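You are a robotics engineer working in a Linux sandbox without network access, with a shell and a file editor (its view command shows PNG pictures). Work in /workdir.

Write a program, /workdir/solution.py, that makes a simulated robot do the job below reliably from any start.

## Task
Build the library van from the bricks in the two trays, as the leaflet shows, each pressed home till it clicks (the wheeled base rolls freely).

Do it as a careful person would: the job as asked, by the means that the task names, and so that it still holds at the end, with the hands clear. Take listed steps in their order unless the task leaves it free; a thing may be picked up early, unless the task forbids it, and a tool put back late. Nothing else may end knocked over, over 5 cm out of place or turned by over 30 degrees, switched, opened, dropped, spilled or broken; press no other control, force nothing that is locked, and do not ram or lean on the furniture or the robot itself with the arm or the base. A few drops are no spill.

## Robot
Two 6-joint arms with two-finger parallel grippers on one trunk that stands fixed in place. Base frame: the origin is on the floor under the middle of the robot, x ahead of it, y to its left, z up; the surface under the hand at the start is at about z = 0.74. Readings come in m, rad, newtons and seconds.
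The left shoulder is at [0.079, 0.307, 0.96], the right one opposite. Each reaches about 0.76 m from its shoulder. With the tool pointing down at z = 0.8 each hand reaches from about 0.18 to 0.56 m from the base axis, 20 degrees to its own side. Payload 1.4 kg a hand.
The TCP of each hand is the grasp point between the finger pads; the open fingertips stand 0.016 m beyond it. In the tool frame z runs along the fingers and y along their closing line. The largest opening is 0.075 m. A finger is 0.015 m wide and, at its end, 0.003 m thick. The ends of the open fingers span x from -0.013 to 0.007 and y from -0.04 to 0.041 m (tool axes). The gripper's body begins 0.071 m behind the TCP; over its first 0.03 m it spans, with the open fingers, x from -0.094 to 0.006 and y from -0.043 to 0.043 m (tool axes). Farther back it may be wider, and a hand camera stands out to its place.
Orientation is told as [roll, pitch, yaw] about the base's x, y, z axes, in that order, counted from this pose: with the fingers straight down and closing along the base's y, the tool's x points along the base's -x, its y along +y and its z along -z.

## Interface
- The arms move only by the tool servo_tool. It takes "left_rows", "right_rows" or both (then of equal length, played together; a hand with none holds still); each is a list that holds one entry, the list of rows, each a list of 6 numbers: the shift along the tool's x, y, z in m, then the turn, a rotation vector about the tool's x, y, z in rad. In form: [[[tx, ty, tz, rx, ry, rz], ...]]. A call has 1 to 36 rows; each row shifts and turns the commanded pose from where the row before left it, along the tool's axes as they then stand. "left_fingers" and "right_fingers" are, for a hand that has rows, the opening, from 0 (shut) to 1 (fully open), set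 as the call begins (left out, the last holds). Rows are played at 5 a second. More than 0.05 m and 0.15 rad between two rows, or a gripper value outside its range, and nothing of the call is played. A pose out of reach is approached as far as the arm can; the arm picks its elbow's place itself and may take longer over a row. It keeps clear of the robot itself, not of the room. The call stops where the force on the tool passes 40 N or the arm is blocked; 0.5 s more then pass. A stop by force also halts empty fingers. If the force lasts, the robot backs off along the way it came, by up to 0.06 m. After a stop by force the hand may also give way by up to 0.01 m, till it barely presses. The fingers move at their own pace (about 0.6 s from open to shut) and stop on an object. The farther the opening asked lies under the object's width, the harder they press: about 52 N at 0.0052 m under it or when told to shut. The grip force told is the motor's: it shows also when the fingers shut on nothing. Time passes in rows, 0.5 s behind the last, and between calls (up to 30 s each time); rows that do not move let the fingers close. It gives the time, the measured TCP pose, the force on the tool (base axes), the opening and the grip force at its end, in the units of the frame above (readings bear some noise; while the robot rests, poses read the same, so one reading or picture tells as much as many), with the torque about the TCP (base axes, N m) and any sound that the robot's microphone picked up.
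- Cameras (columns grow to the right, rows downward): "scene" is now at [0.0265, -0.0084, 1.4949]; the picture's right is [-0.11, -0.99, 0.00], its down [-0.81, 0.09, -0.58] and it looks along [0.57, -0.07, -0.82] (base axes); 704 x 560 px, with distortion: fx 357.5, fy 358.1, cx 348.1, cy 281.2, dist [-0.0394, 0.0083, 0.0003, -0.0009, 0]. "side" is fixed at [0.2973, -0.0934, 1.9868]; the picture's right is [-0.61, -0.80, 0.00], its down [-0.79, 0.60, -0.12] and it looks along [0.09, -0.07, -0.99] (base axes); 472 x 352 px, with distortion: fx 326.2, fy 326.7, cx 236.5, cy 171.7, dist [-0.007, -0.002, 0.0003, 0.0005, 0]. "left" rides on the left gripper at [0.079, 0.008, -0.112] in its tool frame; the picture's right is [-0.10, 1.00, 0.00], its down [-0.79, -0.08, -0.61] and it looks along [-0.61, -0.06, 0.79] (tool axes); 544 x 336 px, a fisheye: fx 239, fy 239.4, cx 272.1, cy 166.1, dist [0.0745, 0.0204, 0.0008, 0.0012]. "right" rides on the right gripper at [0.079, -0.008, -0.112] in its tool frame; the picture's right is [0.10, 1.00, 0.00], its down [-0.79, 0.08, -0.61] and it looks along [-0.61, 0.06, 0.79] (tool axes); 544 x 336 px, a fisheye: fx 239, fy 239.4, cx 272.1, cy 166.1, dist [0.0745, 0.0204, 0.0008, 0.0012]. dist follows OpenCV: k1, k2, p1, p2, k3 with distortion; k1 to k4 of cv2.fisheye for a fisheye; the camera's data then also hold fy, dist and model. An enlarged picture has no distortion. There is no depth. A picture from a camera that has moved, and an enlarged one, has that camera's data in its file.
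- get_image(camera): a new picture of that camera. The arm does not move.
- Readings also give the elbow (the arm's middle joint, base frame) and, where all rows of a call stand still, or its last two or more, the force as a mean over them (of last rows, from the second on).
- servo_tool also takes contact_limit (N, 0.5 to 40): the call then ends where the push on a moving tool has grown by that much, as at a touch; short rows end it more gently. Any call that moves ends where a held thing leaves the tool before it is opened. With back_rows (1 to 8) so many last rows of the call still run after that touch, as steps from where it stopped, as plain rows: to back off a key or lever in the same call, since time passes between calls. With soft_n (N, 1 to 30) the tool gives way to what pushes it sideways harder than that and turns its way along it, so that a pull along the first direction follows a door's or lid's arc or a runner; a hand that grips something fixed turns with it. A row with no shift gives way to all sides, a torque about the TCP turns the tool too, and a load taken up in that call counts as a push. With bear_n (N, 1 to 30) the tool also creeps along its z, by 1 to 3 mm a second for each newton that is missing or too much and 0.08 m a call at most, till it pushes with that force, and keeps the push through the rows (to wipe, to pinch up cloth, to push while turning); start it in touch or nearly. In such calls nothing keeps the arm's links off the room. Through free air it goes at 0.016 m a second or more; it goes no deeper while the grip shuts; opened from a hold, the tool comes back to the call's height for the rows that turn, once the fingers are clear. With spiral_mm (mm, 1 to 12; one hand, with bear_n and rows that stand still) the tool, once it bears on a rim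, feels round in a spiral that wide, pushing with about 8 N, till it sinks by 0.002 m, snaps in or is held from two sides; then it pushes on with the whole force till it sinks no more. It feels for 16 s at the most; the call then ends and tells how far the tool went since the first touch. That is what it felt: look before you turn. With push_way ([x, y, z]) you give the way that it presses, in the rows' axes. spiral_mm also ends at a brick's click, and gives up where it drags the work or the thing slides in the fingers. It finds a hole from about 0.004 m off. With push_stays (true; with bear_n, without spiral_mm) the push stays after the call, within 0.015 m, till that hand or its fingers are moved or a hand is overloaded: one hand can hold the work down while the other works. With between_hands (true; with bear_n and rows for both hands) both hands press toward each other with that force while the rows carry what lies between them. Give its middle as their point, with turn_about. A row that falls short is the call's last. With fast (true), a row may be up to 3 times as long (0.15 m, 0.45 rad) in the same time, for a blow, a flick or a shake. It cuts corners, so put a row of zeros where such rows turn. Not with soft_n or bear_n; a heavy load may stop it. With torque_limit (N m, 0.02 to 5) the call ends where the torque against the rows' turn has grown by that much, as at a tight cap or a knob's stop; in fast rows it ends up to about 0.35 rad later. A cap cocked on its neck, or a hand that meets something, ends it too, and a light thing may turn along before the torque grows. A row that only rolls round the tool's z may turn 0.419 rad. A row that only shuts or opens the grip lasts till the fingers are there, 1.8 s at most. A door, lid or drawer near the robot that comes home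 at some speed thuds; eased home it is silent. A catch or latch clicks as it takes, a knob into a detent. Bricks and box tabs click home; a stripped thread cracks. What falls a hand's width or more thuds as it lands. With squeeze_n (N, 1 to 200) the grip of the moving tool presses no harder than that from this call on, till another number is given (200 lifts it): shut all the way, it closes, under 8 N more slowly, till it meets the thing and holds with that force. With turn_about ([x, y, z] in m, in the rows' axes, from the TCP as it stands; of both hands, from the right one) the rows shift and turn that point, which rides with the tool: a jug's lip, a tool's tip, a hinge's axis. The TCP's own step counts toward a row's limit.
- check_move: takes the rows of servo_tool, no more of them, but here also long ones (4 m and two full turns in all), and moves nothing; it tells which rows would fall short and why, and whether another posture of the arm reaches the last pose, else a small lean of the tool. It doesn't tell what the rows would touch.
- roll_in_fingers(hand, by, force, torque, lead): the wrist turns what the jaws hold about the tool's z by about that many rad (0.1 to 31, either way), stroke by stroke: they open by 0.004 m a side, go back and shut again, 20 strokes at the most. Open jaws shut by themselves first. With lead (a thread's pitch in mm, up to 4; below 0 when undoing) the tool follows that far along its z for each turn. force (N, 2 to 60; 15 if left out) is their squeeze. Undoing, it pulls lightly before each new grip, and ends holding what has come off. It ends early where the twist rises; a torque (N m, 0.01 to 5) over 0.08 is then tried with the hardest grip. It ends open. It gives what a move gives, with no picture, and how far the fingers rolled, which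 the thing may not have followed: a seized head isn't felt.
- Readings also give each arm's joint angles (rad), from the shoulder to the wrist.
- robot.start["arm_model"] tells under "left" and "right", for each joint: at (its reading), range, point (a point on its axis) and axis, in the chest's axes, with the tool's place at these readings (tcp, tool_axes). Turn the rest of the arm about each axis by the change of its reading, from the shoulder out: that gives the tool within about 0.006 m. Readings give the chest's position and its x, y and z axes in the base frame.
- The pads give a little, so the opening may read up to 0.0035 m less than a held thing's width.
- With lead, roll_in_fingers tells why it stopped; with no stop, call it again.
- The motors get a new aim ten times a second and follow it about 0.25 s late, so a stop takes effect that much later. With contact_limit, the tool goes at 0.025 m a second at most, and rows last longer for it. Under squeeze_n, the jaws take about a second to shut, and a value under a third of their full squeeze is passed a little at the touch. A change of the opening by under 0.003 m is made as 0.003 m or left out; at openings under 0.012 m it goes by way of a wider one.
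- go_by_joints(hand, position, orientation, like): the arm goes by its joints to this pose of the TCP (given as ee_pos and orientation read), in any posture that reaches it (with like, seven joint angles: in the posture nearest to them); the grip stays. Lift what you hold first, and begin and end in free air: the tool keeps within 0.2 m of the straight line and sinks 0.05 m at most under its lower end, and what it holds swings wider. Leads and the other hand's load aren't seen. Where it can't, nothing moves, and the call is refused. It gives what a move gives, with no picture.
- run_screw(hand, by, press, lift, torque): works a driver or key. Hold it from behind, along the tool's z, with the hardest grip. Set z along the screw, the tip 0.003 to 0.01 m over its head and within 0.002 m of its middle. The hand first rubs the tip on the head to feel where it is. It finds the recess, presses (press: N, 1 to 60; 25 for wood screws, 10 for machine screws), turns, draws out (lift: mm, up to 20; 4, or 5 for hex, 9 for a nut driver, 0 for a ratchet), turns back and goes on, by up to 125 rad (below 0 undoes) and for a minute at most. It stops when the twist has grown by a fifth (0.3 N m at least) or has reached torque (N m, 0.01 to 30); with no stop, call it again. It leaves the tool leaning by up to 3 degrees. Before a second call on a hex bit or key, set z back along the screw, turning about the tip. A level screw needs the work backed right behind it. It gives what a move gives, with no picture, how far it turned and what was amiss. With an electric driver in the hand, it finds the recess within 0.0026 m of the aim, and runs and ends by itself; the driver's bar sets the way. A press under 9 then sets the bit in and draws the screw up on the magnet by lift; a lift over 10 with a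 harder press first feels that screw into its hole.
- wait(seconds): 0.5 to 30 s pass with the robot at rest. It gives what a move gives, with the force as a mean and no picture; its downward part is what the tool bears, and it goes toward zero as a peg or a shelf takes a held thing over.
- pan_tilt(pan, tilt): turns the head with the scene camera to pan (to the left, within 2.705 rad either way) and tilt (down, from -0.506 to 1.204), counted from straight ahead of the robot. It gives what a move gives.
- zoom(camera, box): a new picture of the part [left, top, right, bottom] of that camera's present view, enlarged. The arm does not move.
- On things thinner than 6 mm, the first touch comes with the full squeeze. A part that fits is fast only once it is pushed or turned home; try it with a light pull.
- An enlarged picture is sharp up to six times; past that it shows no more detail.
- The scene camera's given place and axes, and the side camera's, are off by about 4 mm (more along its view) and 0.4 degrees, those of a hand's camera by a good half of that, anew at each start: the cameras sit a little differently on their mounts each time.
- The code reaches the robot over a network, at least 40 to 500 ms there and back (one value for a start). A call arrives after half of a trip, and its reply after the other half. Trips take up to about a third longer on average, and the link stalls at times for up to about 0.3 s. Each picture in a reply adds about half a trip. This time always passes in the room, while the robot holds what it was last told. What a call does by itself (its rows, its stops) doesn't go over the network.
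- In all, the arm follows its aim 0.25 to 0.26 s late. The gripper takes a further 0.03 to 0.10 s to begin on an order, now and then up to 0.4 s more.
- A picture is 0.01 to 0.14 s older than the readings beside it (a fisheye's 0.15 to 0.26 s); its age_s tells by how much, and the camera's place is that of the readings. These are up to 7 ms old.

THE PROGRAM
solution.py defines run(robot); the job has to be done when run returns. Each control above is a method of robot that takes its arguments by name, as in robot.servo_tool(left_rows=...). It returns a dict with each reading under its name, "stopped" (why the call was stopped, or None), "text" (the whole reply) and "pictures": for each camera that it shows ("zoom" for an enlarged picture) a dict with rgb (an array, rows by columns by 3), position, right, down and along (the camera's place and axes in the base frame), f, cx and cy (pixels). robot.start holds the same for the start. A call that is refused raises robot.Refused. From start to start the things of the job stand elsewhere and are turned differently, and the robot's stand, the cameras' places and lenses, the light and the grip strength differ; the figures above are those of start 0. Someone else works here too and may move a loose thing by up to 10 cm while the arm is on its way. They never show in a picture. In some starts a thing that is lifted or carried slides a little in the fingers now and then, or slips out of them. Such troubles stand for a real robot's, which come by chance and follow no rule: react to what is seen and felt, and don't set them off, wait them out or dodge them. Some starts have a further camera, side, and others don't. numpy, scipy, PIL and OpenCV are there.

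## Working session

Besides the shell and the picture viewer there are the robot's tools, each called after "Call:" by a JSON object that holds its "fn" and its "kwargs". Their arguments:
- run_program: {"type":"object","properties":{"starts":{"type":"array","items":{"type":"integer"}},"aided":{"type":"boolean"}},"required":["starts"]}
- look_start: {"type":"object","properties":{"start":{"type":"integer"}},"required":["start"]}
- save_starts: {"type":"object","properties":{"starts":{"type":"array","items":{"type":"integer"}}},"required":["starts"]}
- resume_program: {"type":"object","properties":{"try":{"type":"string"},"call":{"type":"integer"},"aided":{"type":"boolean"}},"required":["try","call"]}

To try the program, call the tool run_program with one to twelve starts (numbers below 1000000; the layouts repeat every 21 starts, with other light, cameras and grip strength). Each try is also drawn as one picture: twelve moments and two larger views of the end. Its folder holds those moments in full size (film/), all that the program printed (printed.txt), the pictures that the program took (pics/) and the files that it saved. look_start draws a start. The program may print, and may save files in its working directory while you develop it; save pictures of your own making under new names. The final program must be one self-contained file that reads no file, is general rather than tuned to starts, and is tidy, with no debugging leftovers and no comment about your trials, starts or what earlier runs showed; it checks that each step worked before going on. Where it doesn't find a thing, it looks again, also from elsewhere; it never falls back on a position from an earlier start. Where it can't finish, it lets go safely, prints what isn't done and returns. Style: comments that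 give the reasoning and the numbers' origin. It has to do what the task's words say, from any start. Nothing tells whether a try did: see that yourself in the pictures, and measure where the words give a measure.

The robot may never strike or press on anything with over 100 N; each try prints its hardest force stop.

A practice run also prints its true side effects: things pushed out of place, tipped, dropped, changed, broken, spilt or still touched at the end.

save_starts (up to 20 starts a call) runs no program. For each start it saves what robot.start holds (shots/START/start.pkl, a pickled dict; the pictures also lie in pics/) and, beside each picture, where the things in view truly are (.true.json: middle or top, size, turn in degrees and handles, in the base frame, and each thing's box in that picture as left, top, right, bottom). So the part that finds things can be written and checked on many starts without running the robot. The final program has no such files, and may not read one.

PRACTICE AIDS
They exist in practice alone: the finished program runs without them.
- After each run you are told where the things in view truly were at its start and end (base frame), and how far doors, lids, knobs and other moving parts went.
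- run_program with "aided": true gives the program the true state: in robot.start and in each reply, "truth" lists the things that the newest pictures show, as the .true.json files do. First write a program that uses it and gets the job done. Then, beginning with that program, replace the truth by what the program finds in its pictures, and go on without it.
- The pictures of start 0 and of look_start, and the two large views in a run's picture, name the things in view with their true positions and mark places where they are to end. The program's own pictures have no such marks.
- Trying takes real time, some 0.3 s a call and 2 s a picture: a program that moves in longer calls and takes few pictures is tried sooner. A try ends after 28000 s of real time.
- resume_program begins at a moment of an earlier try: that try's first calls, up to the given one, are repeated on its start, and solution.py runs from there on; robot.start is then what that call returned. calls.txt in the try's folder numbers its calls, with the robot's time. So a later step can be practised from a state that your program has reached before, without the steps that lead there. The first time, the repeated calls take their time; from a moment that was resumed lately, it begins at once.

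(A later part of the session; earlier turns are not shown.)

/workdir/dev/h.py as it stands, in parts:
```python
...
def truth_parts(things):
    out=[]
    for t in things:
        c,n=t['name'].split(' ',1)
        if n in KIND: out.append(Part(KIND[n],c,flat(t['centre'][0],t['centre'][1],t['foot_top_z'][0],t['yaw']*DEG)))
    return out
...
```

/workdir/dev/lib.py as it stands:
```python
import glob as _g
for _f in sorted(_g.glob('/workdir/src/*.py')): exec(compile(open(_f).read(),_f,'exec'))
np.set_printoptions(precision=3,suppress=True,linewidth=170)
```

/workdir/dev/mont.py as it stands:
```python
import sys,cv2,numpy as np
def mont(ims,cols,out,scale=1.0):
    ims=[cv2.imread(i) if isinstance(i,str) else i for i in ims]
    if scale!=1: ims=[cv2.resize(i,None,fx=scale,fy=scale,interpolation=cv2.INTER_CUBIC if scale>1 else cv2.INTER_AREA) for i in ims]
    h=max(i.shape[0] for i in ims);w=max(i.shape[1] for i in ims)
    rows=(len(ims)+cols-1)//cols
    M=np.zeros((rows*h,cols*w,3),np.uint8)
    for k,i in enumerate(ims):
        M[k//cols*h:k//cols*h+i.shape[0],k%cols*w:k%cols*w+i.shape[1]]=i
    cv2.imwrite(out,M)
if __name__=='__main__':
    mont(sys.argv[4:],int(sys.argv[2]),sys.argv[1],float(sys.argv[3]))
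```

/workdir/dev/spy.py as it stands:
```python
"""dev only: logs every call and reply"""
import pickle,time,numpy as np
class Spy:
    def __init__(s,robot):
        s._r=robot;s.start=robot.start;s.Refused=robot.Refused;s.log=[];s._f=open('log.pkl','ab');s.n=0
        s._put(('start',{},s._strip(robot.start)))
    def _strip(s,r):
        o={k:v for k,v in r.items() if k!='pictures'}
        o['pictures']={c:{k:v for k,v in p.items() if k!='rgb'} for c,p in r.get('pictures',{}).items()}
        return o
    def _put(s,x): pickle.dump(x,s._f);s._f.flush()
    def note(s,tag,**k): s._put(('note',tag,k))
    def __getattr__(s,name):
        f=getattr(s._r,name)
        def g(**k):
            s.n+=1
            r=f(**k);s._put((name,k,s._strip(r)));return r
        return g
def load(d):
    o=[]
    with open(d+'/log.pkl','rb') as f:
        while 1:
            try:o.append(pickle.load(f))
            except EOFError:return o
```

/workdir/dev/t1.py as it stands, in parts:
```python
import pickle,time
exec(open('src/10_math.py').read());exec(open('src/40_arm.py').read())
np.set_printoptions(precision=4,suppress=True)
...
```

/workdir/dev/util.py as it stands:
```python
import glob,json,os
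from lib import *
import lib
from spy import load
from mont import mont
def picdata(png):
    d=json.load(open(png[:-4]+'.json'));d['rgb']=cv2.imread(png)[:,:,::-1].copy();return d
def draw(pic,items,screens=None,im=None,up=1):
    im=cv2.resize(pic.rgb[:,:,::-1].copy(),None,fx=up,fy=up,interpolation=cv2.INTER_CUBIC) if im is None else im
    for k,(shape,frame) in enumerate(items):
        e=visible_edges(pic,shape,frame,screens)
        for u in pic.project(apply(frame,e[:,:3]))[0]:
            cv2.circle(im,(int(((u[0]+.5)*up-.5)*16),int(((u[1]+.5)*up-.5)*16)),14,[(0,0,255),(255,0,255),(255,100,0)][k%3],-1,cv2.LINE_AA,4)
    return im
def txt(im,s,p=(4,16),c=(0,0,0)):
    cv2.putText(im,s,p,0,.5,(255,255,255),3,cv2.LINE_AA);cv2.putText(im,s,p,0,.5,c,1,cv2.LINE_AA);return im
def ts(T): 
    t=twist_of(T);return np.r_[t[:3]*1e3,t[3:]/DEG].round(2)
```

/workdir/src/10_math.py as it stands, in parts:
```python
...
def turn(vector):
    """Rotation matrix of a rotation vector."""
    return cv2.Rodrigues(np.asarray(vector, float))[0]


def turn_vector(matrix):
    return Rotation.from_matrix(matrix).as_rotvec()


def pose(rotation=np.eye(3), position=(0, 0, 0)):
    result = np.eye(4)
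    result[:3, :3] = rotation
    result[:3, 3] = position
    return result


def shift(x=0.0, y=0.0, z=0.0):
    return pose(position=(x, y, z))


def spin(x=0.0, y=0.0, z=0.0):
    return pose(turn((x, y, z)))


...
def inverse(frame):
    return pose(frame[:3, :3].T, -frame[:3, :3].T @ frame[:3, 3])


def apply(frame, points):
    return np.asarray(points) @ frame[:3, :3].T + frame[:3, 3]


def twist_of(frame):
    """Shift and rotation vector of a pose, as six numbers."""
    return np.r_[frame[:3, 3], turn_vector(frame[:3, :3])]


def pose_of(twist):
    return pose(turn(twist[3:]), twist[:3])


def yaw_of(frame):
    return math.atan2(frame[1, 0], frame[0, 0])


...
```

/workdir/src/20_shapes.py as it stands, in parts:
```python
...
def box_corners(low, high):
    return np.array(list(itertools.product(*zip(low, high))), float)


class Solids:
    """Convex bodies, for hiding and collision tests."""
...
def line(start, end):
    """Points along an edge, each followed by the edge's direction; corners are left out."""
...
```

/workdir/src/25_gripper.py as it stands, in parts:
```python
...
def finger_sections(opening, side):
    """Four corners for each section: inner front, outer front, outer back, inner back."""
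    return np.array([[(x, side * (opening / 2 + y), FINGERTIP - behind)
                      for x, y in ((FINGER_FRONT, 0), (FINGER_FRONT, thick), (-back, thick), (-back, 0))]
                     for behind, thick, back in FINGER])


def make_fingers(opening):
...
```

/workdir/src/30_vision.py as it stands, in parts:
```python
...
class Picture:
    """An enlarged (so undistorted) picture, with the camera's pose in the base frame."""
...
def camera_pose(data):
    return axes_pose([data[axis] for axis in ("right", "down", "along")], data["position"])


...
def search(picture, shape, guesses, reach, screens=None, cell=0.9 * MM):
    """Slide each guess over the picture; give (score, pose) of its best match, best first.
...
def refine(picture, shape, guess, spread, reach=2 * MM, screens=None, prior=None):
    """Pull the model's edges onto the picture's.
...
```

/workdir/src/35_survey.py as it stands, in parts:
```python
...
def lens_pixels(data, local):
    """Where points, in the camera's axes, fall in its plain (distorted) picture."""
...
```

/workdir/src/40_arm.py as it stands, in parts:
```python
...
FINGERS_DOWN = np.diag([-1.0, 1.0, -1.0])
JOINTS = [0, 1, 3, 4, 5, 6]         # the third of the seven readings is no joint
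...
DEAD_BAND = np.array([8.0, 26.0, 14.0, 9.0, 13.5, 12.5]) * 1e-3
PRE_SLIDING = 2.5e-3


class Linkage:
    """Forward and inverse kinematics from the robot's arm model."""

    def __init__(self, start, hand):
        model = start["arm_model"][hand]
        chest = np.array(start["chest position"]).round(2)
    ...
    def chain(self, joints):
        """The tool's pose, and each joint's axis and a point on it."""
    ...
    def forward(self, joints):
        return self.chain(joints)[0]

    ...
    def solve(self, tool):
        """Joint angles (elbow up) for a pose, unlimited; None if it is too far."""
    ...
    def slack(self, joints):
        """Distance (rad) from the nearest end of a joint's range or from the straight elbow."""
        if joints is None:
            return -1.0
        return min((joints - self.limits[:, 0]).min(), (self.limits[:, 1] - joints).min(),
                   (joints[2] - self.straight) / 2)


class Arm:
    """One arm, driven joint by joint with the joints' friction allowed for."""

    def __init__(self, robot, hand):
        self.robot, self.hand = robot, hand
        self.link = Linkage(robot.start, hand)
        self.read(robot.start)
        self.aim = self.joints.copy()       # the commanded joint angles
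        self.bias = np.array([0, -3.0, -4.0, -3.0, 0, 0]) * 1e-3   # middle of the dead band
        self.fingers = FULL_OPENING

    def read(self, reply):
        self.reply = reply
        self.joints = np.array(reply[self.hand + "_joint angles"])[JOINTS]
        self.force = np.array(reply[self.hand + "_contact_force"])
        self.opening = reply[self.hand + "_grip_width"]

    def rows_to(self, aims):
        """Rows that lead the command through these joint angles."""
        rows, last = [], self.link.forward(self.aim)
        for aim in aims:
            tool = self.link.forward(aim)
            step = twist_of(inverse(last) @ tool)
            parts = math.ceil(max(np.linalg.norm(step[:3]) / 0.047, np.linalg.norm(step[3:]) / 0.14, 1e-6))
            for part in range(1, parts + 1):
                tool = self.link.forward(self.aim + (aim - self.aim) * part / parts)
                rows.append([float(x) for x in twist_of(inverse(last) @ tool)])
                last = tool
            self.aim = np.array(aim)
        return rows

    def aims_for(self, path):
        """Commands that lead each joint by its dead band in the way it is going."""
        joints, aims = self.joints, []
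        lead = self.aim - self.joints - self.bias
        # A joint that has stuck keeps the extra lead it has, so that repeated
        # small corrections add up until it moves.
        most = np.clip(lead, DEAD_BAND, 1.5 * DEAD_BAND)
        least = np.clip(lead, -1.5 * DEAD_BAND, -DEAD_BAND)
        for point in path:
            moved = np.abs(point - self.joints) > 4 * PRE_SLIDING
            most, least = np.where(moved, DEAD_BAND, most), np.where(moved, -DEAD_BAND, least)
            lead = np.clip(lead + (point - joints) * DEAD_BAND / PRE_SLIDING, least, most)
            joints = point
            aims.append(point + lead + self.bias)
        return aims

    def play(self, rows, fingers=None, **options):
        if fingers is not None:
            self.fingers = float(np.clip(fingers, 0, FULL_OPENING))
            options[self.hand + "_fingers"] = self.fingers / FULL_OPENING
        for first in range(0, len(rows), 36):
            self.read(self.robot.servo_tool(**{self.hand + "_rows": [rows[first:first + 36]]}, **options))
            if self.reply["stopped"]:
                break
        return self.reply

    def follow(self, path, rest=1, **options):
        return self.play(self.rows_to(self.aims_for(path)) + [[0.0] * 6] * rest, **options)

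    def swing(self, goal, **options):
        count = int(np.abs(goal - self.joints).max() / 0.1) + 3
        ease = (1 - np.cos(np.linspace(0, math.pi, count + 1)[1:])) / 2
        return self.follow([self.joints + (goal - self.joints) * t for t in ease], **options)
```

```bash
cd /workdir && head -24 runs/009_start5/printed.txt
```

```text
above dq [ -7.  16.  18. -14. -16.  -9.] F [1.  0.7 2. ] M [-0.06, 0.02, -0.04] tool [ 1.3 -0.2 18.8 -0.1 -0.   0.1] None 4.2
z0.012 dq [ -0.  17.  21. -13.  -9.   8.] F [1.2 0.4 2. ] M [-0.09, 0.02, 0.0] tool [ 2.   1.4 11.9  0.4  0.1 -0.1] None 5.5
z0.007 dq [  4.  24.  11. -11.  11.   6.] F [0.6 0.1 1. ] M [-0.01, 0.1, 0.06] tool [-0.4  1.6  7.6  0.  -0.2 -0.2] None 6.9
z0.002 dq [-5. 26.  5. -2. -2. -9.] F [-0.1  1.7  0.6] M [-0.03, 0.0, -0.02] tool [ 2.  -0.7  1.7  0.2 -0.4  0. ] None 8.2
z-0.003 dq [  3.  32.  -8. -17. -12.   8.] F [-4.2 -5.   3.7] M [0.02, 0.0, 0.04] tool [ 0.1  1.4  1.3  0.3 -0.1  0.2] None 9.5
z-0.008 dq [ -2.  42.  15. -31.  -4.  14.] F [-0.4 -0.9  5.7] M [-0.01, 0.03, 0.07] tool [ 1.4  0.   1.2  0.1 -0.3  0. ] None 10.8
z-0.013 dq [  2.  52.  22. -44. -12.  14.] F [-1.1 -2.8  9.3] M [-0.07, 0.01, 0.04] tool [ 0.5  0.7  0.9  0.2 -0.1  0. ] None 12.2
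z-0.018 dq [  2.  62.  26. -54.  -2.  14.] F [ 0.5 -0.3 10.6] M [-0.09, 0.08, 0.04] tool [ 1.1  0.8  0.8  0.2 -0.2  0. ] None 13.5
z-0.023 dq [  3.  73.  25. -66.   1.  14.] F [-0.7 -1.5 11.7] M [-0.09, 0.1, 0.07] tool [ 0.4  0.5  0.5  0.3 -0.  -0. ] None 14.8
z-0.028 dq [  5.  82.  28. -78.  13.  15.] F [-2.1 -4.  15.1] M [-0.01, 0.09, 0.06] tool [ 0.2  1.1 -0.   0.1 -0.2  0.1] None 16.2
z-0.033 dq [ -0.  93.  21. -90.  13.  15.] F [-3.7 -5.  16.8] M [-0.09, 0.04, 0.06] tool [ 1.1  0.2 -0.   0.1 -0.2 -0. ] None 17.5
z-0.038 dq [   4.  103.   23. -101.   14.   15.] F [-3.8 -4.5 19.1] M [-0.06, 0.02, 0.04] tool [ 0.8  1.  -0.4  0.2 -0.1  0. ] None 18.9
z-0.043 dq [   5.  109.   30. -120.   19.   15.] F [-3.5 -5.2 20.8] M [-0.06, 0.03, 0.06] tool [ 0.6  0.9 -0.8  0.2  0.2 -0. ] None 20.2
z-0.048 dq [   8.  121.   29. -131.   23.   16.] F [-2.7 -3.2 22.6] M [-0.12, 0.05, 0.04] tool [ 0.3  1.2 -0.8  0.2  0.2  0. ] None 21.5
up dq [  6. -22. -19.  19.   8.   9.] F [ 0.2 -1.  -2.3] M [0.08, -0.03, 0.05] tool [ 3.6  1.8 61.7  0.2 -1.3 -0.3] None 23.4
above dq [ -7.  25.   8. -12. -14. -11.] F [-0.6  0.8  2.4] M [-0.06, 0.02, -0.05] tool [ 0.3 -0.5 15.6  0.  -0.   0. ] None 26.9
bear5 dq [-7. -4. -1. 26. -9. -9.] F [-0.1  0.   5.3] M [-0.08, 0.03, -0.02] tool [-0.1  0.2  1.1  0.2  0.2  0.1] None 29.6
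time: 29.6
bear15 dq [-3. -8. -1. 29.  4. -4.] F [-3.1 -2.7 15.9] M [-0.14, -0.05, -0.01] tool [-0.4  0.3 -0.2  0.8  0.7  0.2] None 32.3
time: 32.3
bear30 dq [  0. -29.  27.   7.  19.   3.] F [-4.7 -4.8 29.1] M [-0.1, -0.29, -0.07] tool [-0.7  1.3 -2.2  0.9  1.9  0.4] None 35.0
time: 35.0
bear30 free dq [  2. -32.  30.   3.  21.   3.] F [-4.3 -5.2 30.8] M [-0.12, -0.26, -0.04] tool [-0.7  0.6 -2.6  0.8  2.1  0.3] None 37.7
rest dq [  2. -32.  30.   3.  21.   3.] F [-4.4 -5.8 30.3] M [-0.11, -0.26, -0.03] tool [-0.7  0.6 -2.6  0.8  2.1  0.3] None 39.1
```

```bash
cd /workdir && python3 - <<'E'
import sys; sys.path.insert(0,'/workdir/dev')
from util import *
L=load('runs/007_start5');st=L[0][2]
for k,l in enumerate(L):
    if l[0]=='zoom' and k<40:
        z=l[2]['pictures']['zoom'];h=l[1]['camera'];b=np.array(l[1]['box'],float);lens=st['pictures'][h]
        r=[m for m in L[:k] if m[0]=='servo_tool'][-1][2]
        link=Linkage(st,h);M=inverse(link.forward(np.array(st[h+'_joint angles'])[JOINTS]))@camera_pose(lens)
        rel=inverse(link.forward(np.array(r[h+'_joint angles'])[JOINTS])@M)@camera_pose(z)
        print(b,z['f'],z['cx'],z['cy'],ts(rel),lens_pixels(lens,rel[:3,2]),(b[:2]+b[2:])/2, lens_pixels(lens,[((-.5-z['cx'])/z['f'],(-.5-z['cy'])/z['f'],1),((543.5-z['cx'])/z['f'],(543.5-z['cy'])/z['f'],1)]).ravel())
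print(l[2].keys() if 0 else [m for m in L if m[0]=='zoom'][0][2])
E
```

```text
[204.  38. 324. 158.] 977.9 309.3 577.0 [-0.05 -0.1  -0.24  0.09  0.02 -0.06] [272.172 165.735] [264.  98.] [203.493  37.995 328.499 158.019]
[214.  50. 334. 170.] 1000.9 262.7 526.3 [-0.15 -0.34  0.49  0.04 -0.17 -0.  ] [271.372 165.913] [274. 110.] [214.001  49.618 337.838 170.133]
[215.  54. 335. 174.] 1004.5 258.2 509.0 [-0.83 -0.04  0.15  0.18  0.11 -0.12] [272.543 165.358] [275. 114.] [214.938  53.334 338.606 174.156]
[203.  44. 323. 164.] 989.2 314.2 552.5 [-0.15 -0.22  0.35 -0.01 -0.05  0.03] [271.892 166.138] [263. 104.] [202.738  44.011 326.752 163.951]
[204.  57. 324. 177.] 1008.2 309.7 496.2 [ 0.05 -0.17 -0.35  0.01 -0.04  0.04] [271.919 166.043] [264. 117.] [204.001  56.876 326.745 177.174]
[213.  46. 333. 166.] 996.4 267.4 544.1 [ 0.1   0.02  0.31  0.15  0.09 -0.02] [272.473 165.486] [273. 106.] [212.989  45.736 337.064 165.959]
[214.  51. 334. 171.] 1001.8 263.0 522.1 [-0.51  0.06 -0.03  0.09  0.06 -0.11] [272.34  165.741] [274. 111.] [213.93   50.538 337.711 171.114]
[212.  54. 332. 174.] 1005.5 272.3 508.7 [-0.22  0.1  -0.06  0.04  0.02 -0.06] [272.19 165.95] [272. 114.] [211.962  53.66  335.377 174.233]
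[213.  59. 333. 179.] 1010.1 267.6 486.7 [ 0.02 -0.06  0.02  0.03  0.04 -0.05] [272.246 165.973] [273. 119.] [212.942  58.416 336.121 179.302]
[208.  55. 328. 175.] 1006.4 290.8 504.7 [-0.38 -0.25  0.04  0.08 -0.01  0.01] [272.057 165.781] [268. 115.] [208.015  54.772 331.144 175.181]
[213.  53. 333. 173.] 1004.5 267.6 513.2 [ 0.1  -0.21  0.38  0.05 -0.02 -0.09] [272.019 165.883] [273. 113.] [212.971  52.616 336.5   173.184]
{'stopped': None, 'text': '4.09 times; it has an f, cx and cy of its own', '4.09 times; it has an f, cx and cy of its own': '', 'truth': [{'name': 'black wheeled base', 'centre': [0.598, 0.042, 0.758], 'size': [0.128, 0.09, 0.036], 'yaw': 13.0, 'tilt': 0, 'foot_top_z': [0.74, 0.776]}, {'name': 'teal two-by-four brick', 'centre': [0.647, -0.069, 0.752], 'size': [0.064, 0.032, 0.023], 'yaw': 89.0, 'tilt': 0, 'foot_top_z': [0.74, 0.763]}, {'name': 'teal two-by-four brick', 'centre': [0.433, 0.101, 0.752], 'size': [0.064, 0.032, 0.023], 'yaw': -176.0, 'tilt': 0, 'foot_top_z': [0.74, 0.763]}, {'name': 'teal two-by-four brick', 'centre': [0.354, 0.174, 0.752], 'size': [0.064, 0.032, 0.023], 'yaw': -143.0, 'tilt': 0, 'foot_top_z': [0.74, 0.763]}, {'name': 'teal two-by-four sloped brick', 'centre': [0.514, -0.344, 0.758], 'size': [0.032, 0.064, 0.023], 'yaw': 136.0, 'tilt': 0, 'foot_top_z': [0.746, 0.769]}, {'name': 'red one-by-two brick', 'centre': [0.443, 0.153, 0.752], 'size': [0.032, 0.016, 0.023], 'yaw': 69.0, 'tilt': 0, 'foot_top_z': [0.74, 0.763]}, {'name': 'yellow one-by-two brick', 'centre': [0.549, 0.145, 0.752], 'size': [0.032, 0.016, 0.023], 'yaw': -168.0, 'tilt': 0, 'foot_top_z': [0.74, 0.763]}, {'name': 'blue one-by-two brick', 'centre': [0.532, 0.246, 0.758], 'size': [0.032, 0.016, 0.023], 'yaw': 61.0, 'tilt': 0, 'foot_top_z': [0.746, 0.769]},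 {'name': 'green one-by-two brick', 'centre': [0.335, -0.108, 0.752], 'size': [0.032, 0.016, 0.023], 'yaw': 89.0, 'tilt': 0, 'foot_top_z': [0.74, 0.763]}, {'name': 'purple one-by-two brick', 'centre': [0.62, -0.226, 0.758], 'size': [0.032, 0.016, 0.023], 'yaw': -164.0, 'tilt': 0, 'foot_top_z': [0.746, 0.769]}, {'name': 'orange one-by-two brick', 'centre': [0.326, 0.576, 0.752], 'size': [0.032, 0.016, 0.023], 'yaw': 109.0, 'tilt': 0, 'foot_top_z': [0.74, 0.763]}, {'name': 'white one-by-two window frame', 'centre': [0.379, -0.193, 0.767], 'size': [0.032, 0.016, 0.043], 'yaw': -106.0, 'tilt': 0, 'foot_top_z': [0.746, 0.789]}, {'name': 'white one-by-two window frame', 'centre': [0.399, -0.077, 0.761], 'size': [0.032, 0.016, 0.043], 'yaw': -111.0, 'tilt': 0, 'foot_top_z': [0.74, 0.783]}, {'name': 'white one-by-four window frame', 'centre': [0.458, 0.001, 0.761], 'size': [0.064, 0.016, 0.043], 'yaw': -105.0, 'tilt': 0, 'foot_top_z': [0.74, 0.783]}, {'name': 'white one-by-four window frame', 'centre': [0.42, -0.461, 0.761], 'size': [0.064, 0.016, 0.043], 'yaw': 110.0, 'tilt': 0, 'foot_top_z': [0.74, 0.783]}, {'name': 'teal two-by-four building plate', 'centre': [0.505, 0.412, 0.751], 'size': [0.064, 0.032, 0.011], 'yaw': -16.0, 'tilt': 0, 'foot_top_z': [0.746, 0.757]}], 'pictures': {'zoom': {'position': array([0.286, 0.143, 0.863]), 'right': array([0.39 , 0.891, 0.232]), 'down': array([ 0.237, -0.341,  0.91 ]), 'along': array([ 0.89 , -0.3  , -0.344]), 'f': 977.9, 'cx': 309.3, 'cy': 577.0, 'age_s': 0.172}}}
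```

```bash
cd /workdir && python3 - <<'E'
s=open('src/40_arm.py').read()
s=s[:s.index('class Arm:')]
s=s.replace('''PRE_SLIDING = 2.5e-3
''','''PRE_SLIDING = 2.5e-3
SAG = np.array([0, 3.0, 4.0, 3.0, 0, 0]) * 1e-3     # rest position beyond the band's middle
# Half the play between each motor and its link, as the hand camera shows it.
BACKLASH = np.array([3.7, 1.5, 0.3, 0.8, 2.0, 1.5]) * 1e-3
# Joint stiffness (N m per rad), from how far the command has to lead for a given force.
STIFFNESS = np.array([80.0, 80.0, 80.0, 10.0, 10.0, 10.0])
STILL = [0.0] * 6
''')
s+='''class Arm:
    """One arm, driven joint by joint with the joints' friction and play allowed for."""

    def __init__(self, robot, hand):
        self.robot, self.name = robot, hand
        self.link = Linkage(robot.start, hand)
        self.motors = np.array(robot.start[hand + "_joint angles"])[JOINTS]
        self.play = np.zeros(6)             # motor minus link
        self.aim = self.motors - SAG        # the commanded joint angles
        self.fingers = FULL_OPENING
        self.read(robot.start)

    @property
    def joints(self):
        return self.motors - self.play

    def read(self, reply):
        motors = np.array(reply[self.name + "_joint angles"])[JOINTS]
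        self.play = np.clip(self.play + motors - self.motors, -BACKLASH, BACKLASH)
        self.reply, self.motors = reply, motors
        self.force = np.array(reply[self.name + "_contact_force"])
        self.opening = reply[self.name + "_grip_width"]

    def rows_to(self, aims):
        """Rows that lead the command through these joint angles."""
        rows, last = [], self.link.forward(self.aim)
        for aim in aims:
            tool = self.link.forward(aim)
            step = twist_of(inverse(last) @ tool)
            parts = math.ceil(max(np.linalg.norm(step[:3]) / 0.045, np.linalg.norm(step[3:]) / 0.135, 1e-6))
            for part in range(1, parts + 1):
                tool = self.link.forward(self.aim + (aim - self.aim) * part / parts)
                rows.append([float(x) for x in twist_of(inverse(last) @ tool)])
                last = tool
            self.aim = np.array(aim)
        return rows

    def aims_for(self, path):
        """Commands that lead each joint by its play and dead band in the way it is going."""
        joints, play, aims = self.joints, self.play, []
        lead = self.aim + SAG - self.motors
        # A joint that has stuck keeps the extra lead it has, so that repeated
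        # small corrections add up until it moves.
        most = np.clip(lead, DEAD_BAND, 1.5 * DEAD_BAND)
        least = np.clip(lead, -1.5 * DEAD_BAND, -DEAD_BAND)
        for point in path:
            moved = np.abs(point - self.joints) > 4 * PRE_SLIDING
            most, least = np.where(moved, DEAD_BAND, most), np.where(moved, -DEAD_BAND, least)
            lead = np.clip(lead + (point - joints) * DEAD_BAND / PRE_SLIDING, least, most)
            play = np.clip(play + (point - joints) * BACKLASH / PRE_SLIDING * 2, -BACKLASH, BACKLASH)
            joints = point
            aims.append(point + play + lead - SAG)
        return aims

    def send(self, rows, fingers=None, **options):
        if fingers is not None:
            self.fingers = float(np.clip(fingers, 0, FULL_OPENING))
            options[self.name + "_fingers"] = self.fingers / FULL_OPENING
        self.sounds = ""
        for first in range(0, len(rows), 36):
            self.read(self.robot.servo_tool(**{self.name + "_rows": [rows[first:first + 36]]}, **options))
            if self.reply["stopped"]:
                break
        return not self.reply["stopped"]

    def follow(self, path, **options):
        """Go through these joint angles; False if the arm was stopped."""
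        return self.send(self.rows_to(self.aims_for(path)) + [STILL], **options)
'''
open('src/40_arm.py','w').write(s)
E
cat > src/45_hand.py <<'E'


class Hand(Arm):
    """An arm with its camera, which teaches it where it truly is.

    The errors are: offset and gain of each joint's reading, a shift and a turn of
    the whole arm, and a shift and a turn of the tool against the last joint.
    """

    ERROR_SPREAD = np.r_[[0.04] * 6, 0.01, 0.02, 0.02, 0.02, 0.01, 0.005,
                         0.015, 0.008, 0.008, 0.01, 0.02, 0.01, [0.001] * 3, [0.004] * 3]
    USUAL = np.array([0, 0.8, 1.3, 1.0, 1.57, 0])       # where the gains have no effect
    UNEXPLAINED = np.r_[[0.8 * MM] * 3, [0.3 * DEG] * 3]    # what this model leaves over in a look

    def __init__(self, robot, hand):
        super().__init__(robot, hand)
        self.lens = robot.start["pictures"][hand]
        self.mount = inverse(self.link.forward(self.joints)) @ camera_pose(self.lens)
        self.sightings = []
        self.set_errors(np.zeros(24))
        self.held = self.hold = None        # the part in the fingers and its pose in the tool's axes

    def set_errors(self, errors):
        self.errors = errors
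        self.offsets, self.gains = errors[:6], errors[6:12]
        self.footing = shift(*self.link.points[0]) @ pose_of(errors[12:18]) @ shift(*-self.link.points[0])
        self.flange = pose_of(errors[18:])

    def true_joints(self, joints):
        return joints + self.offsets + self.gains * (joints - self.USUAL)

    def tool_at(self, joints):
        return self.footing @ self.link.forward(self.true_joints(joints)) @ self.flange

    @property
    def tool(self):
        return self.tool_at(self.joints)

    def joints_for(self, tool, slack=0.03):
        """Joint readings that put the tool there; None if that leaves less slack (rad)."""
        true = self.link.solve(inverse(self.footing) @ tool @ inverse(self.flange))
        if true is None:
            return None
        joints = (true - self.offsets + self.gains * self.USUAL) / (1 + self.gains)
        return joints if self.link.slack(joints) >= slack else None

    def learn(self, seen, expected, vagueness, key):
        """Take in that a thing standing level near `expected` was seen at `seen`.

        vagueness: how far its x, y and yaw may be from the expected ones.
        Sightings with the same key are of one thing that has not moved.
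        """
        self.sightings.append((self.joints, inverse(self.tool) @ seen, expected, vagueness, key))
        things = {}
        for *_, vagueness, key in self.sightings:
            things.setdefault(key, (24 + 3 * len(things), vagueness))
        spread = np.concatenate([self.ERROR_SPREAD] + [vagueness for _, vagueness in things.values()])
        values = np.r_[self.errors, np.zeros(3 * len(things))]
        for step in range(3):
            normal, pull = np.diag(spread ** -2.0), -values / spread ** 2
            for joints, in_tool, expected, _, key in self.sightings:
                first = things[key][0]
                tool, axes, points = self.link.chain(self.true_joints(joints))
                tool = self.footing @ tool @ self.flange
                found, (x, y, yaw) = tool @ in_tool, values[first:first + 3]
                truth = shift(x, y) @ expected @ spin(z=yaw)
                miss = np.r_[found[:3, 3] - truth[:3, 3], turn_vector(found[:3, :3] @ truth[:3, :3].T)]
                rates = np.zeros((6, len(values)))
                rates[:, :6] = np.vstack([np.cross(axes, found[:3, 3] - apply(self.footing, points)).T, axes.T])
                rates[:, 6:12] = rates[:, :6] * (joints - self.USUAL)
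                for column, frame in ((12, shift(*self.link.points[0])), (18, tool)):
                    rates[:3, column:column + 3] = rates[3:, column + 3:column + 6] = frame[:3, :3]
                    rates[:3, column + 3:column + 6] = np.cross(frame[:3, :3].T, found[:3, 3] - frame[:3, 3]).T
                rates[[0, 1, 5], [first, first + 1, first + 2]] = -1
                weights = self.UNEXPLAINED ** -2.0
                if step:    # a sighting that fits badly counts for less
                    weights = weights / (1 + (miss ** 2 @ weights) / 25)
                normal += rates.T @ (rates * weights[:, None])
                pull -= rates.T @ (weights * miss)
            values = values + np.linalg.solve(normal, pull)
            self.set_errors(values[:24])
        return self.tool @ self.sightings[-1][1]

    def look(self, points, margin=0.0):
        """An enlarged picture that shows these points with a margin (m) around them."""
        camera = self.tool @ self.mount
        local = apply(inverse(camera), points)
        pixels = lens_pixels(self.lens, local)
        size = np.array(self.lens["rgb"].shape[1::-1])
        # 46 pixels make the sixfold enlargement, past which there is no more detail.
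        half = np.ptp(pixels, axis=0).max() / 2 + margin * self.lens["f"] / np.linalg.norm(local.mean(0))
        half = np.clip(half, 46, 120)
        middle = np.clip((pixels.min(0) + pixels.max(0)) / 2, half, size - half)
        box = [int(x) for x in np.r_[middle - half, middle + half]]
        return Picture(self.robot.zoom(camera=self.name, box=box)["pictures"]["zoom"], camera)

    def finger_screens(self):
        return make_fingers(self.opening).solids.moved(self.tool)

    def find_own_fingers(self):
        """Correct the camera's place on its mount by where it sees the open fingers."""
        fingers = make_fingers(self.opening)
        picture = self.look(apply(self.tool, fingers.edges[:, :3]), 5 * MM)
        guess = search(picture, fingers, [self.tool], 5 * MM)[0][1]
        fit = refine(picture, fingers, guess, [3 * MM] * 3 + [0.003] * 3, 2 * MM, prior=self.tool)
        if fit.score > 0.35:
            self.mount = inverse(fit.frame) @ picture.camera
        return fit

    def line_to(self, tool, step=0.01):
        """Joint angles along the straight way there; None if any is out of reach."""
        start = self.tool
        way, rotation = tool[:3, 3] - start[:3, 3], turn_vector(tool[:3, :3] @ start[:3, :3].T)
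        count = int(max(np.linalg.norm(way) / step, np.linalg.norm(rotation) / 0.08)) + 2
        path = [self.joints_for(pose(turn(rotation * t) @ start[:3, :3], start[:3, 3] + way * t), 0.005)
                for t in eased(count)]
        return None if any(joints is None for joints in path) else path

    def glide(self, tool, step=0.01, **options):
        path = self.line_to(tool, step)
        return path is not None and self.follow(path, **options)


def eased(count):
    """Shares of a way that starts and ends slowly."""
    return (1 - np.cos(np.linspace(0, math.pi, count + 1)[1:])) / 2


def joint_path(start, *stations):
    path = []
    for goal in stations:
        path += [start + (goal - start) * t for t in eased(int(np.abs(goal - start).max() / 0.1) + 2)]
        start = goal
    return path
E
cat > src/50_plan.py <<'E'


# ---------------------------------------------------------------------------
# Grips and free ways
# ---------------------------------------------------------------------------

def face_points(corners, spacing):
    """Points all over a four-cornered face."""
    a, b, c, d = corners
    across = int(max(np.linalg.norm(b - a), np.linalg.norm(c - d)) / spacing) + 2
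    along = int(max(np.linalg.norm(d - a), np.linalg.norm(c - b)) / spacing) + 2
    return np.linspace(np.linspace(a, b, across), np.linspace(d, c, across), along).reshape(-1, 3)


def box_points(corners, spacing):
    faces = ((0, 1, 3, 2), (4, 5, 7, 6), (0, 1, 5, 4), (2, 3, 7, 6), (0, 2, 6, 4), (1, 3, 7, 5))
    return np.vstack([face_points(corners[list(face)], spacing) for face in faces])


def finger_points():
    sections = finger_sections(0, 1)
    return np.unique(np.vstack([face_points((a[i - 1], a[i], b[i], b[i - 1]), spacing * MM)
                                for a, b, spacing in zip(sections, sections[1:], (3.5, 5, 10, 14))
                                for i in range(4)]).round(5), axis=0)


FINGER_POINTS = finger_points()
HOUSING_POINTS = np.vstack([box_points(box, 0.016) for box in HOUSING])


def gripper_points(opening):
    finger = FINGER_POINTS + (0, opening / 2, 0)
    return np.vstack([finger, finger * (1, -1, 1), HOUSING_POINTS])


def bounds(shape, grow=0.0):
    return box_corners(shape.low - grow, shape.high + grow)


class Obstacles:
    """What the gripper must not touch, apart from the level it stands over."""

    def __init__(self, solids):
        self.solids = solids
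        self.lows = np.array([hull.min(0) for hull in solids.hulls]).reshape(-1, 3)
        self.highs = np.array([hull.max(0) for hull in solids.hulls]).reshape(-1, 3)

    def distance(self, points, far=0.03):
        """Each point's distance from the nearest obstacle, up to `far`."""
        nearest = np.full(len(points), far)
        for index in np.flatnonzero(((self.lows < points.max(0) + far) & (self.highs > points.min(0) - far)).all(1)):
            planes = self.solids.planes[index]
            nearest = np.minimum(nearest, (planes[:, :3] @ points.T + planes[:, 3:]).max(0))
        return nearest

    def room(self, tool, opening, level=TABLE):
        """The gripper's clearance. Its far end counts as nearer: a slight tilt moves that most."""
        local = gripper_points(opening)
        points = apply(tool, local)
        allowance = np.clip(-local[:, 2], 0, 0.08) * 0.05
        above = np.where(local[:, 2] < 0, points[:, 2] - level, np.inf)
        return float((np.minimum(self.distance(points), above) - allowance).min())


def grip_pose(yaw, tilt, tip):
    """The tool with its fingertips' middle at `tip`, leaning about its closing line.

    At yaw 0 it closes along y, has its camera toward -x and leans to point to +x.
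    """
    return pose(turn((0, 0, yaw)) @ turn((0, -tilt, 0)) @ FINGERS_DOWN, tip) @ shift(z=-FINGERTIP)


class Grip:
    """A way to hold a part: the tool's pose in the part's frame, and the width between the pads."""

    def __init__(self, tool, width, cost):
        self.tool, self.width, self.cost = tool, width, cost


def grips_for(kind, tilts=(0,), skews=(0,), offsets=(0,)):
    """Grips on two opposite upright faces, the cheapest first."""
    shape = SHAPES[kind]
    body = np.vstack(shape.bodies.hulls[:1] if kind == "base" else shape.bodies.hulls)
    size, top = np.ptp(body, axis=0), body[:, 2].max()
    grips = []
    for quarter in range(0, 360, 15 if kind == "round 1x1" else 90):
        length, width = size[:2] if quarter % 180 == 0 else size[1::-1]
        if width > 0.066 or (kind.startswith("slope") and quarter % 180):
            continue
        for tilt, skew, offset in itertools.product(tilts, skews, offsets):
            span = width / math.cos(skew) + min(length, 0.025) * abs(math.tan(skew))
            if span > 0.068 or abs(offset) > length / 2 - 6 * MM:
                continue
            # The tips go 13 mm down the faces, which keeps them 2 mm over the studs that a
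            # brick is set among, or on a plate to 1 mm over whatever it lies on.
            lowest = 1 * MM + FINGER_FRONT * abs(math.sin(tilt))
            depth = (20 if kind.startswith("window") else 13) * MM
            height = max(lowest, top - depth * (0.6 + 0.4 * math.cos(tilt)))
            # The pad's middle lies behind the tip, and a little away from the camera.
            along = offset + (top - height) * (0.5 * math.tan(tilt) - 0.08)
            middle = np.array([-4 * MM if kind.startswith("slope") else 0, 0, height])
            tip = middle + turn((0, 0, quarter * DEG)) @ (along, 0, 0)
            cost = abs(tilt) * 2 + abs(skew) * 6 + abs(offset) * 60
            grips.append(Grip(grip_pose(quarter * DEG + skew, tilt, tip), span, cost))
    return sorted(grips, key=lambda grip: grip.cost)
E
cat > dev/p1.py <<'E'
import sys; sys.path.insert(0,'/workdir/dev')
from util import *; from h import *
import pickle,time
st=pickle.load(open('shots/0/start.pkl','rb'))
class R: start=st
H={h:Hand(R,h) for h in('left','right')}
print(len(gripper_points(.05)))
for s in range(20):
    th={}
    for f in glob.glob(f'shots/{s}/pics/*.true.json'):
        for t in json.load(open(f))['things']: th[(t['name'],tuple(t['centre']))]=t
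    P=truth_parts(th.values());out=[]
    for p in P:
        ob=Obstacles(Solids([apply(o.frame,bounds(o.shape)) for o in P if o is not p]))
        best=None
        for g in grips_for(p.kind,np.array([0,10,20,30,40,47])*DEG,np.array([0,-12,12,-25,25,-35,35])*DEG):
            T=p.frame@g.tool
            if any(h.joints_for(T,.06) is not None for h in H.values()) and ob.room(T,min(.075,g.width+.012),p.frame[2,3])>.002: best=g;break
        out.append('%s%s'%('B' if p.kind=='base' else '', '%.1f'%best.cost if best else '--%s(%.2f %.2f %d)'%(p.kind,*p.middle[:2],yaw_of(p.frame)/DEG)))
    print(s,' '.join(out))
E
python3 dev/p1.py
```

```text
1556
0 B--base(0.61 -0.10 94) 0.7 0.0 0.7 0.0 0.0 0.0 1.4 0.0 0.0 0.0 0.0 0.0 0.0 0.0 0.0
1 B0.0 1.0 0.0 5.3 0.0 1.0 2.9 0.7 1.0 1.0 0.0 0.0 0.0 0.0 0.0 0.0
2 B0.0 0.3 0.0 5.1 0.0 0.0 0.0 0.0 0.0 1.0 0.0 0.0 0.0 0.0 0.0 0.0
3 B0.7 0.0 0.3 0.0 0.0 0.0 0.0 1.0 0.0 0.0 0.0 0.0 0.0 1.0 0.0 0.0
4 B0.7 0.7 0.0 0.0 0.0 0.0 0.7 0.0 0.0 0.0 2.9 0.0 0.0 0.0 0.7 0.0
5 B1.0 1.4 0.0 0.0 0.0 0.0 0.3 0.0 0.0 0.7 0.0 0.0 0.0 0.0 0.0 0.0
6 B0.0 --brick 2x4(0.70 0.04 -77) 1.0 0.3 0.0 1.4 0.0 0.0 0.0 0.0 0.0 0.0 0.0 0.0 0.0 1.0
7 B0.0 0.0 0.3 0.0 0.7 0.0 0.7 0.0 0.0 0.0 0.0 0.0 0.0 0.0 0.0 0.0
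8 B1.0 0.7 1.0 0.7 0.0 1.4 0.0 0.0 0.0 0.0 0.0 0.0 0.0 0.0 --window 1x4(0.70 0.01 -57) 0.7
9 B0.0 0.0 0.0 0.0 0.0 0.0 0.0 0.0 0.7 0.3 0.0 0.0 0.0 0.0 0.0 0.0
10 B0.3 0.3 0.0 0.0 --slope 2x4(0.66 0.00 10) 0.0 0.0 1.0 0.0 2.9 0.0 0.0 0.0 0.0 0.3 0.0
11 B0.7 0.0 0.0 0.0 0.0 0.0 0.0 0.0 0.3 0.0 0.0 0.0 0.0 0.0 0.0 0.3
12 B--base(0.61 -0.06 -74) 0.0 0.0 0.0 0.0 0.0 0.0 1.4 0.0 1.0 0.0 0.0 0.0 0.0 0.0 0.7
13 B0.0 0.0 0.0 0.0 0.0 0.0 0.0 0.0 0.0 0.0 0.0 0.0 0.0 0.0 0.0 0.0
14 B1.0 0.0 0.0 0.0 0.0 0.0 0.7 0.0 0.0 0.0 0.0 0.0 0.0 0.0 0.0 0.0
15 B0.0 0.0 0.0 0.0 0.0 0.0 0.0 0.0 0.0 0.0 0.0 0.0 0.0 0.0 0.0 0.0
16 B0.7 0.7 0.3 0.0 --slope 2x4(0.66 -0.17 -172) 2.9 0.0 1.0 0.0 0.0 0.0 0.0 1.0 0.0 0.0 0.0
17 B0.0 0.0 0.7 0.0 0.0 0.0 0.0 0.0 0.0 0.0 0.0 0.0 0.0 0.0 0.0 0.0
18 B0.0 0.0 0.0 0.0 0.0 2.3 0.0 0.0 0.0 0.0 0.0 2.9 0.0 0.0 0.0 1.4
19 B0.3 0.0 0.0 1.0 0.0 0.0 0.0 0.3 0.3 0.3 0.0 0.0 0.0 0.0 0.0 0.3
```

```bash
cd /workdir && python3 - <<'E'
s=open('src/50_plan.py').read()
s=s[:s.index('def grip_pose')]
s+='''def pointing(yaw, tilt=0.0, lean=0.0):
    """The tool's axes. At yaw 0 it closes along y and has its camera toward -x;
    tilt swings the fingers toward +x, lean toward +y."""
    return turn((0, 0, yaw)) @ turn((lean, 0, 0)) @ turn((0, -tilt, 0)) @ FINGERS_DOWN


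class Grip:
    """A way to hold a part: the tool's pose in the part's frame, and the width between the pads."""

    def __init__(self, tool, width, cost):
        self.tool, self.width, self.cost = tool, width, cost


def grips_for(kind, tilts=(0,), leans=(0,), skews=(0,), offsets=(0,)):
    """Grips on two opposite upright faces, the cheapest first (angles in degrees, offsets in mm)."""
    shape = SHAPES[kind]
    body = np.vstack(shape.bodies.hulls[:1] if kind == "base" else shape.bodies.hulls)
    size, sloped, grips = np.ptp(body, axis=0), kind.startswith("slope"), []
    for quarter in range(0, 360, 15 if kind == "round 1x1" else 90):
        length, width = size[:2] if quarter % 180 == 0 else size[1::-1]
        by_toe = sloped and quarter % 180 > 0
        top = DIM["toe"] * MM if by_toe else body[:, 2].max()
        face = turn((0, 0, quarter * DEG))
        for tilt, lean, skew, offset in itertools.product(tilts, leans, skews, offsets):
            cost = abs(tilt) / 30 + abs(lean) / 8 + abs(skew) / 10 + abs(offset) / 15 + by_toe
            tilt, lean, skew, offset = tilt * DEG, lean * DEG, skew * DEG, offset * MM
            span = width / math.cos(skew) + min(length, 0.025) * abs(math.tan(skew))
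            span = span * math.cos(lean) + min(size[2], 0.015) * abs(math.sin(lean))
            if span > 0.0665 or abs(offset) > length / 2 - 6 * MM:
                continue
            # The tips go 13 mm down the faces, which keeps them 2 mm over the studs that a
            # brick is set among, or on a plate to 1 mm over whatever it lies on.
            lowest = 1 * MM + FINGER_FRONT * abs(math.sin(tilt)) + (span / 2 + 8 * MM) * abs(math.sin(lean))
            depth = (20 if kind.startswith("window") else 13) * MM * (0.6 + 0.4 * math.cos(tilt))
            rise = width / 2 * abs(math.tan(lean))      # of the upper finger over the middle
            height = max(lowest, top - depth - rise)
            if top - height - rise * math.cos(lean) < (5 if lean else 1) * MM:
                continue
            # The pad's middle lies behind the tip, and a little away from the camera.
            under = min(top - height, depth)
            tip = (offset + under * (0.5 * math.tan(tilt) - 0.08),
                   (top - height - min(size[2], under) / 2) * math.tan(lean), height)
            tip = face @ tip - (4 * MM * (sloped and not by_toe), 0, 0)
            axes = pointing(quarter * DEG + skew, tilt, lean)
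            grips.append(Grip(pose(axes, tip) @ shift(z=-FINGERTIP), span, cost))
    return sorted(grips, key=lambda grip: grip.cost)
'''
open('src/50_plan.py','w').write(s)
s=open('dev/p1.py').read()
s=s.replace("grips_for(p.kind,np.array([0,10,20,30,40,47])*DEG,np.array([0,-12,12,-25,25,-35,35])*DEG)","GR[p.kind]").replace("for s in range(20)","GR={k:grips_for(k,(0,10,20,30,40,46,52,58),(0,-10,10,-18,18),(0,-12,12,-25,25,-35,35),(0,-10,-20)) for k in SHAPES};print({k:len(v) for k,v in GR.items()})\nfor s in range(20)")
s=s.replace("'%.1f'%best.cost if best","('%.1f'%best.cost if best.cost else '')+(str((p.kind,p.middle[:2].round(2).tolist(),round(yaw_of(p.frame)/DEG),(best.tool[:3,2]).round(2).tolist())) if best.cost>2.5 else '') if best")
open('dev/p1.py','w').write(s)
E
time python3 dev/p1.py
```

```text
1556
{'base': 204, 'brick 2x4': 944, 'brick 1x2': 796, 'plate 2x4': 264, 'plate 3x4': 204, 'slope 2x4': 272, 'slope 2x2': 392, 'window 1x2': 1120, 'window 1x4': 1760, 'round 1x1': 5952}
0 B2.2 0.7  0.7    1.3        
1 B 1.0  4.0('brick 2x4', [0.64, -0.05], -73, [0.68, 0.27, -0.68])  1.0 2.6('brick 1x2', [0.7, 0.36], -130, [-0.13, 0.64, -0.75]) 0.7 1.0 1.0      
2 B 0.3  2.8('brick 2x4', [0.65, -0.01], 72, [0.72, -0.12, -0.68])      1.0      
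3 B0.7  0.3     1.0      1.0  
4 B0.7 0.7     0.7    1.2    0.7 
5 B1.0 1.3     0.3   0.7      
6 B 6.6('brick 2x4', [0.7, 0.04], -77, [0.6, 0.41, -0.68]) 1.0 0.3  1.3          1.0
7 B  0.3  0.7  0.7         
8 B1.0 0.7 1.0 0.7  1.3         --window 1x4(0.70 0.01 -57) 0.7
9 B        0.7 0.3      
10 B0.3 0.3   --slope 2x4(0.66 0.00 10)   1.0  2.7('brick 1x2', [0.65, -0.07], 169, [-0.15, -0.7, -0.69])     0.3 
11 B0.7        0.3       0.3
12 B1.7       1.3  1.0      0.7
13 B               
14 B1.0      0.7         
15 B               
16 B0.7 0.7 0.3  6.0('slope 2x4', [0.66, -0.17], -172, [-0.41, -0.59, -0.69]) 2.7('brick 1x2', [0.66, 0.03], 22, [0.15, -0.7, -0.69])  1.0     1.0   
17 B  0.7             
18 B     2.2      1.7    1.3
19 B0.3   1.0    0.3 0.3 0.3      0.3
real	0m2.431s
user	0m2.481s
sys	0m0.059s
```

```bash
cd /workdir && python3 - <<'E'
import sys,pickle; sys.path.insert(0,'/workdir/dev')
from util import *
st,O=pickle.load(open('dev/c3.pkl','rb'))[0]
ims=[]
for x in O:
    print(x['file'][-12:],x['h'],x['kind'],x['idx'],x['tag_'],'%.2f'%x['score'],ts(inverse(x['frame'])@x['camera']@x['rel']),x['q'])
    if x['file'][-12:-9] in('052','077','049','072'):
        pic=Picture(picdata(x['file']));ims.append(txt(draw(pic,[(SHAPES[x['kind']],x['camera']@x['rel'])]),x['file'][-12:]))
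mont(ims,4,'dev/m1.png',.8)
E
```

```text
007_zoom.png left brick 2x4 3 view 0.54 [ 5.33  6.7  -1.53  1.34 -0.91 -2.66] [0.199 0.88  1.279 0.463 1.857 0.126]
010_zoom.png left brick 2x4 3 view 0.54 [ 4.    5.53 -1.18  1.98 -1.4  -2.7 ] [ 0.086  1.007  1.025  0.679  1.424 -0.564]
013_zoom.png left brick 2x4 3 view 0.58 [ 9.83  7.11 -0.42  1.65 -1.8  -2.73] [ 0.15   1.3    0.445  1.183  1.508 -1.248]
016_zoom.png left brick 2x4 3 view 0.56 [ 1.25  7.86  0.4   1.93 -1.23 -2.39] [0.108 1.002 0.99  0.744 1.693 0.424]
018_zoom.png left brick 2x4 3 view 0.55 [ 3.8   6.69  0.09  1.69 -1.16 -2.8 ] [0.129 1.002 1.059 0.632 1.761 0.485]
021_zoom.png left brick 2x4 3 view 0.52 [ 4.95  4.55 -0.82  2.15 -1.57 -2.66] [ 0.056  1.035  1.012  0.714  1.257 -1.047]
024_zoom.png left brick 2x4 3 view 0.52 [ 1.94  4.92 -0.53  1.18 -1.11 -2.41] [0.171 0.998 1.068 0.728 1.977 1.223]
028_zoom.png left plate 2x4 15 view 0.60 [-0.35 -0.56 -6.8  -0.62  2.07 -0.76] [-0.243  0.827  1.414  1.098  1.625 -0.682]
031_zoom.png left plate 2x4 15 view 0.54 [ 2.33 -5.72 -4.46 -0.39  1.9  -0.8 ] [-0.415  0.7    1.6    0.983  1.665  1.159]
033_zoom.png left plate 2x4 15 view 0.52 [ 1.29 -3.82 -5.2   0.66  1.2  -0.85] [-0.131  0.607  1.822  0.796  2.166  1.415]
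036_zoom.png left plate 2x4 15 view 0.54 [ 1.14 -7.72 -2.69 -0.86  1.89 -1.34] [-0.408  0.501  1.991  0.564  1.695  1.353]
038_zoom.png left plate 2x4 15 view 0.58 [-3.68 -8.44  1.18 -1.16  0.9  -2.4 ] [-0.328  0.175  2.466 -0.056  1.721  0.555]
041_zoom.png left plate 2x4 15 view 0.57 [-0.36 -7.33 -3.54 -1.31  2.25 -1.38] [-0.489  0.6    1.841  0.627  1.424  0.449]
043_zoom.png left plate 2x4 15 view 0.58 [ 0.73 -8.65 -1.3  -1.8   2.15 -1.18] [-0.581  0.552  1.967  0.538  1.34   0.99 ]
049_zoom.png right brick 2x4 1 view 0.39 [-3.35  9.03 -2.86  4.1   0.83  0.82] [-0.264  1.23   0.522  1.265  1.864  1.428]
052_zoom.png right brick 2x4 1 view 0.61 [-12.16   0.34  -2.51   2.75   0.44   1.74] [-0.211  1.22   0.579  1.115  1.698 -0.466]
054_zoom.png right brick 2x4 1 view 0.55 [ 0.95 -2.33 -8.29  2.34  0.88  2.69] [-0.278  0.871  1.319  0.466  1.571 -0.257]
057_zoom.png right brick 2x4 1 view 0.62 [ 2.84  2.54 -3.17  2.1  -1.21  1.59] [-0.393  1.14   0.726  1.178  1.126 -1.733]
059_zoom.png right brick 2x4 1 view 0.53 [ 4.1  -1.33 -8.72  2.16  1.14  2.89] [-0.3    0.813  1.429  0.361  1.503 -0.305]
063_zoom.png right brick 2x4 1 view 0.59 [-3.7   5.54 -6.56  4.02  0.82  2.13] [-0.318  1.068  0.922  0.956  1.747  1.471]
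065_zoom.png right brick 2x4 1 view 0.58 [ 2.41 -0.68 -7.2   1.99  0.44  2.76] [-0.354  0.915  1.175  0.639  1.414 -0.072]
069_zoom.png right brick 2x4 2 view 0.57 [ -1.45  -1.48 -10.54  -0.91   2.97   2.02] [-0.136  0.717  1.573  0.346  1.709  0.649]
072_zoom.png right brick 2x4 2 view 0.59 [-4.83 -1.01 -6.58  0.64  3.24  1.71] [-0.206  0.997  0.979  0.967  1.587  1.045]
074_zoom.png right brick 2x4 2 view 0.57 [-0.43 -3.54 -9.28 -1.21  3.43  2.15] [-0.045  0.761  1.51   0.386  1.897  0.435]
077_zoom.png right brick 2x4 2 view 0.50 [-10.22 -17.13  -1.74  -0.35   4.41   0.52] [0.009 1.211 0.66  1.211 2.169 1.255]
080_zoom.png right brick 2x4 2 view 0.62 [ 1.27  4.54 -6.83  0.97  2.37  1.84] [-0.145  0.885  1.218  0.771  1.363 -1.206]
082_zoom.png right brick 2x4 2 view 0.61 [ 0.56 -2.06 -9.21 -0.19  2.37  1.72] [-0.209  0.784  1.482  0.393  1.477  0.389]
085_zoom.png right brick 2x4 2 view 0.64 [-0.14 -1.6  -5.97  0.81  2.32  1.82] [-0.225  1.056  0.949  0.88   1.428  0.374]
088_zoom.png right slope 2x4 4 view 0.65 [-2.41 -8.   -5.13  0.54  2.96  2.51] [ 0.534  0.585  1.761  0.661  1.726 -0.126]
091_zoom.png right slope 2x4 4 view 0.55 [-0.52  0.86 -5.91  1.78  2.06  2.06] [ 0.354  0.487  1.958  0.55   1.206 -1.342]
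093_zoom.png right slope 2x4 4 view 0.59 [-4.12 -0.71 -1.23  2.07  3.38  1.79] [ 0.456  0.867  1.262  1.222  1.435 -1.018]
095_zoom.png right slope 2x4 4 view 0.63 [-1.07 -7.76 -8.96  0.16  2.01  2.15] [ 0.424  0.346  2.159  0.216  1.525 -0.141]
098_zoom.png right slope 2x4 4 view 0.62 [-9.55 -3.14 -2.01  1.85  3.11  1.56] [0.291 0.674 1.646 0.929 1.532 1.531]
100_zoom.png right slope 2x4 4 view 0.58 [ -6.7  -11.49  -9.7   -0.9    3.89   1.99] [0.593 0.351 2.218 0.225 2.061 1.236]
102_zoom.png right slope 2x4 4 view 0.56 [ -7.83 -10.41  -8.41  -0.05   4.03   1.73] [0.492 0.457 2.061 0.396 1.899 1.276]
```

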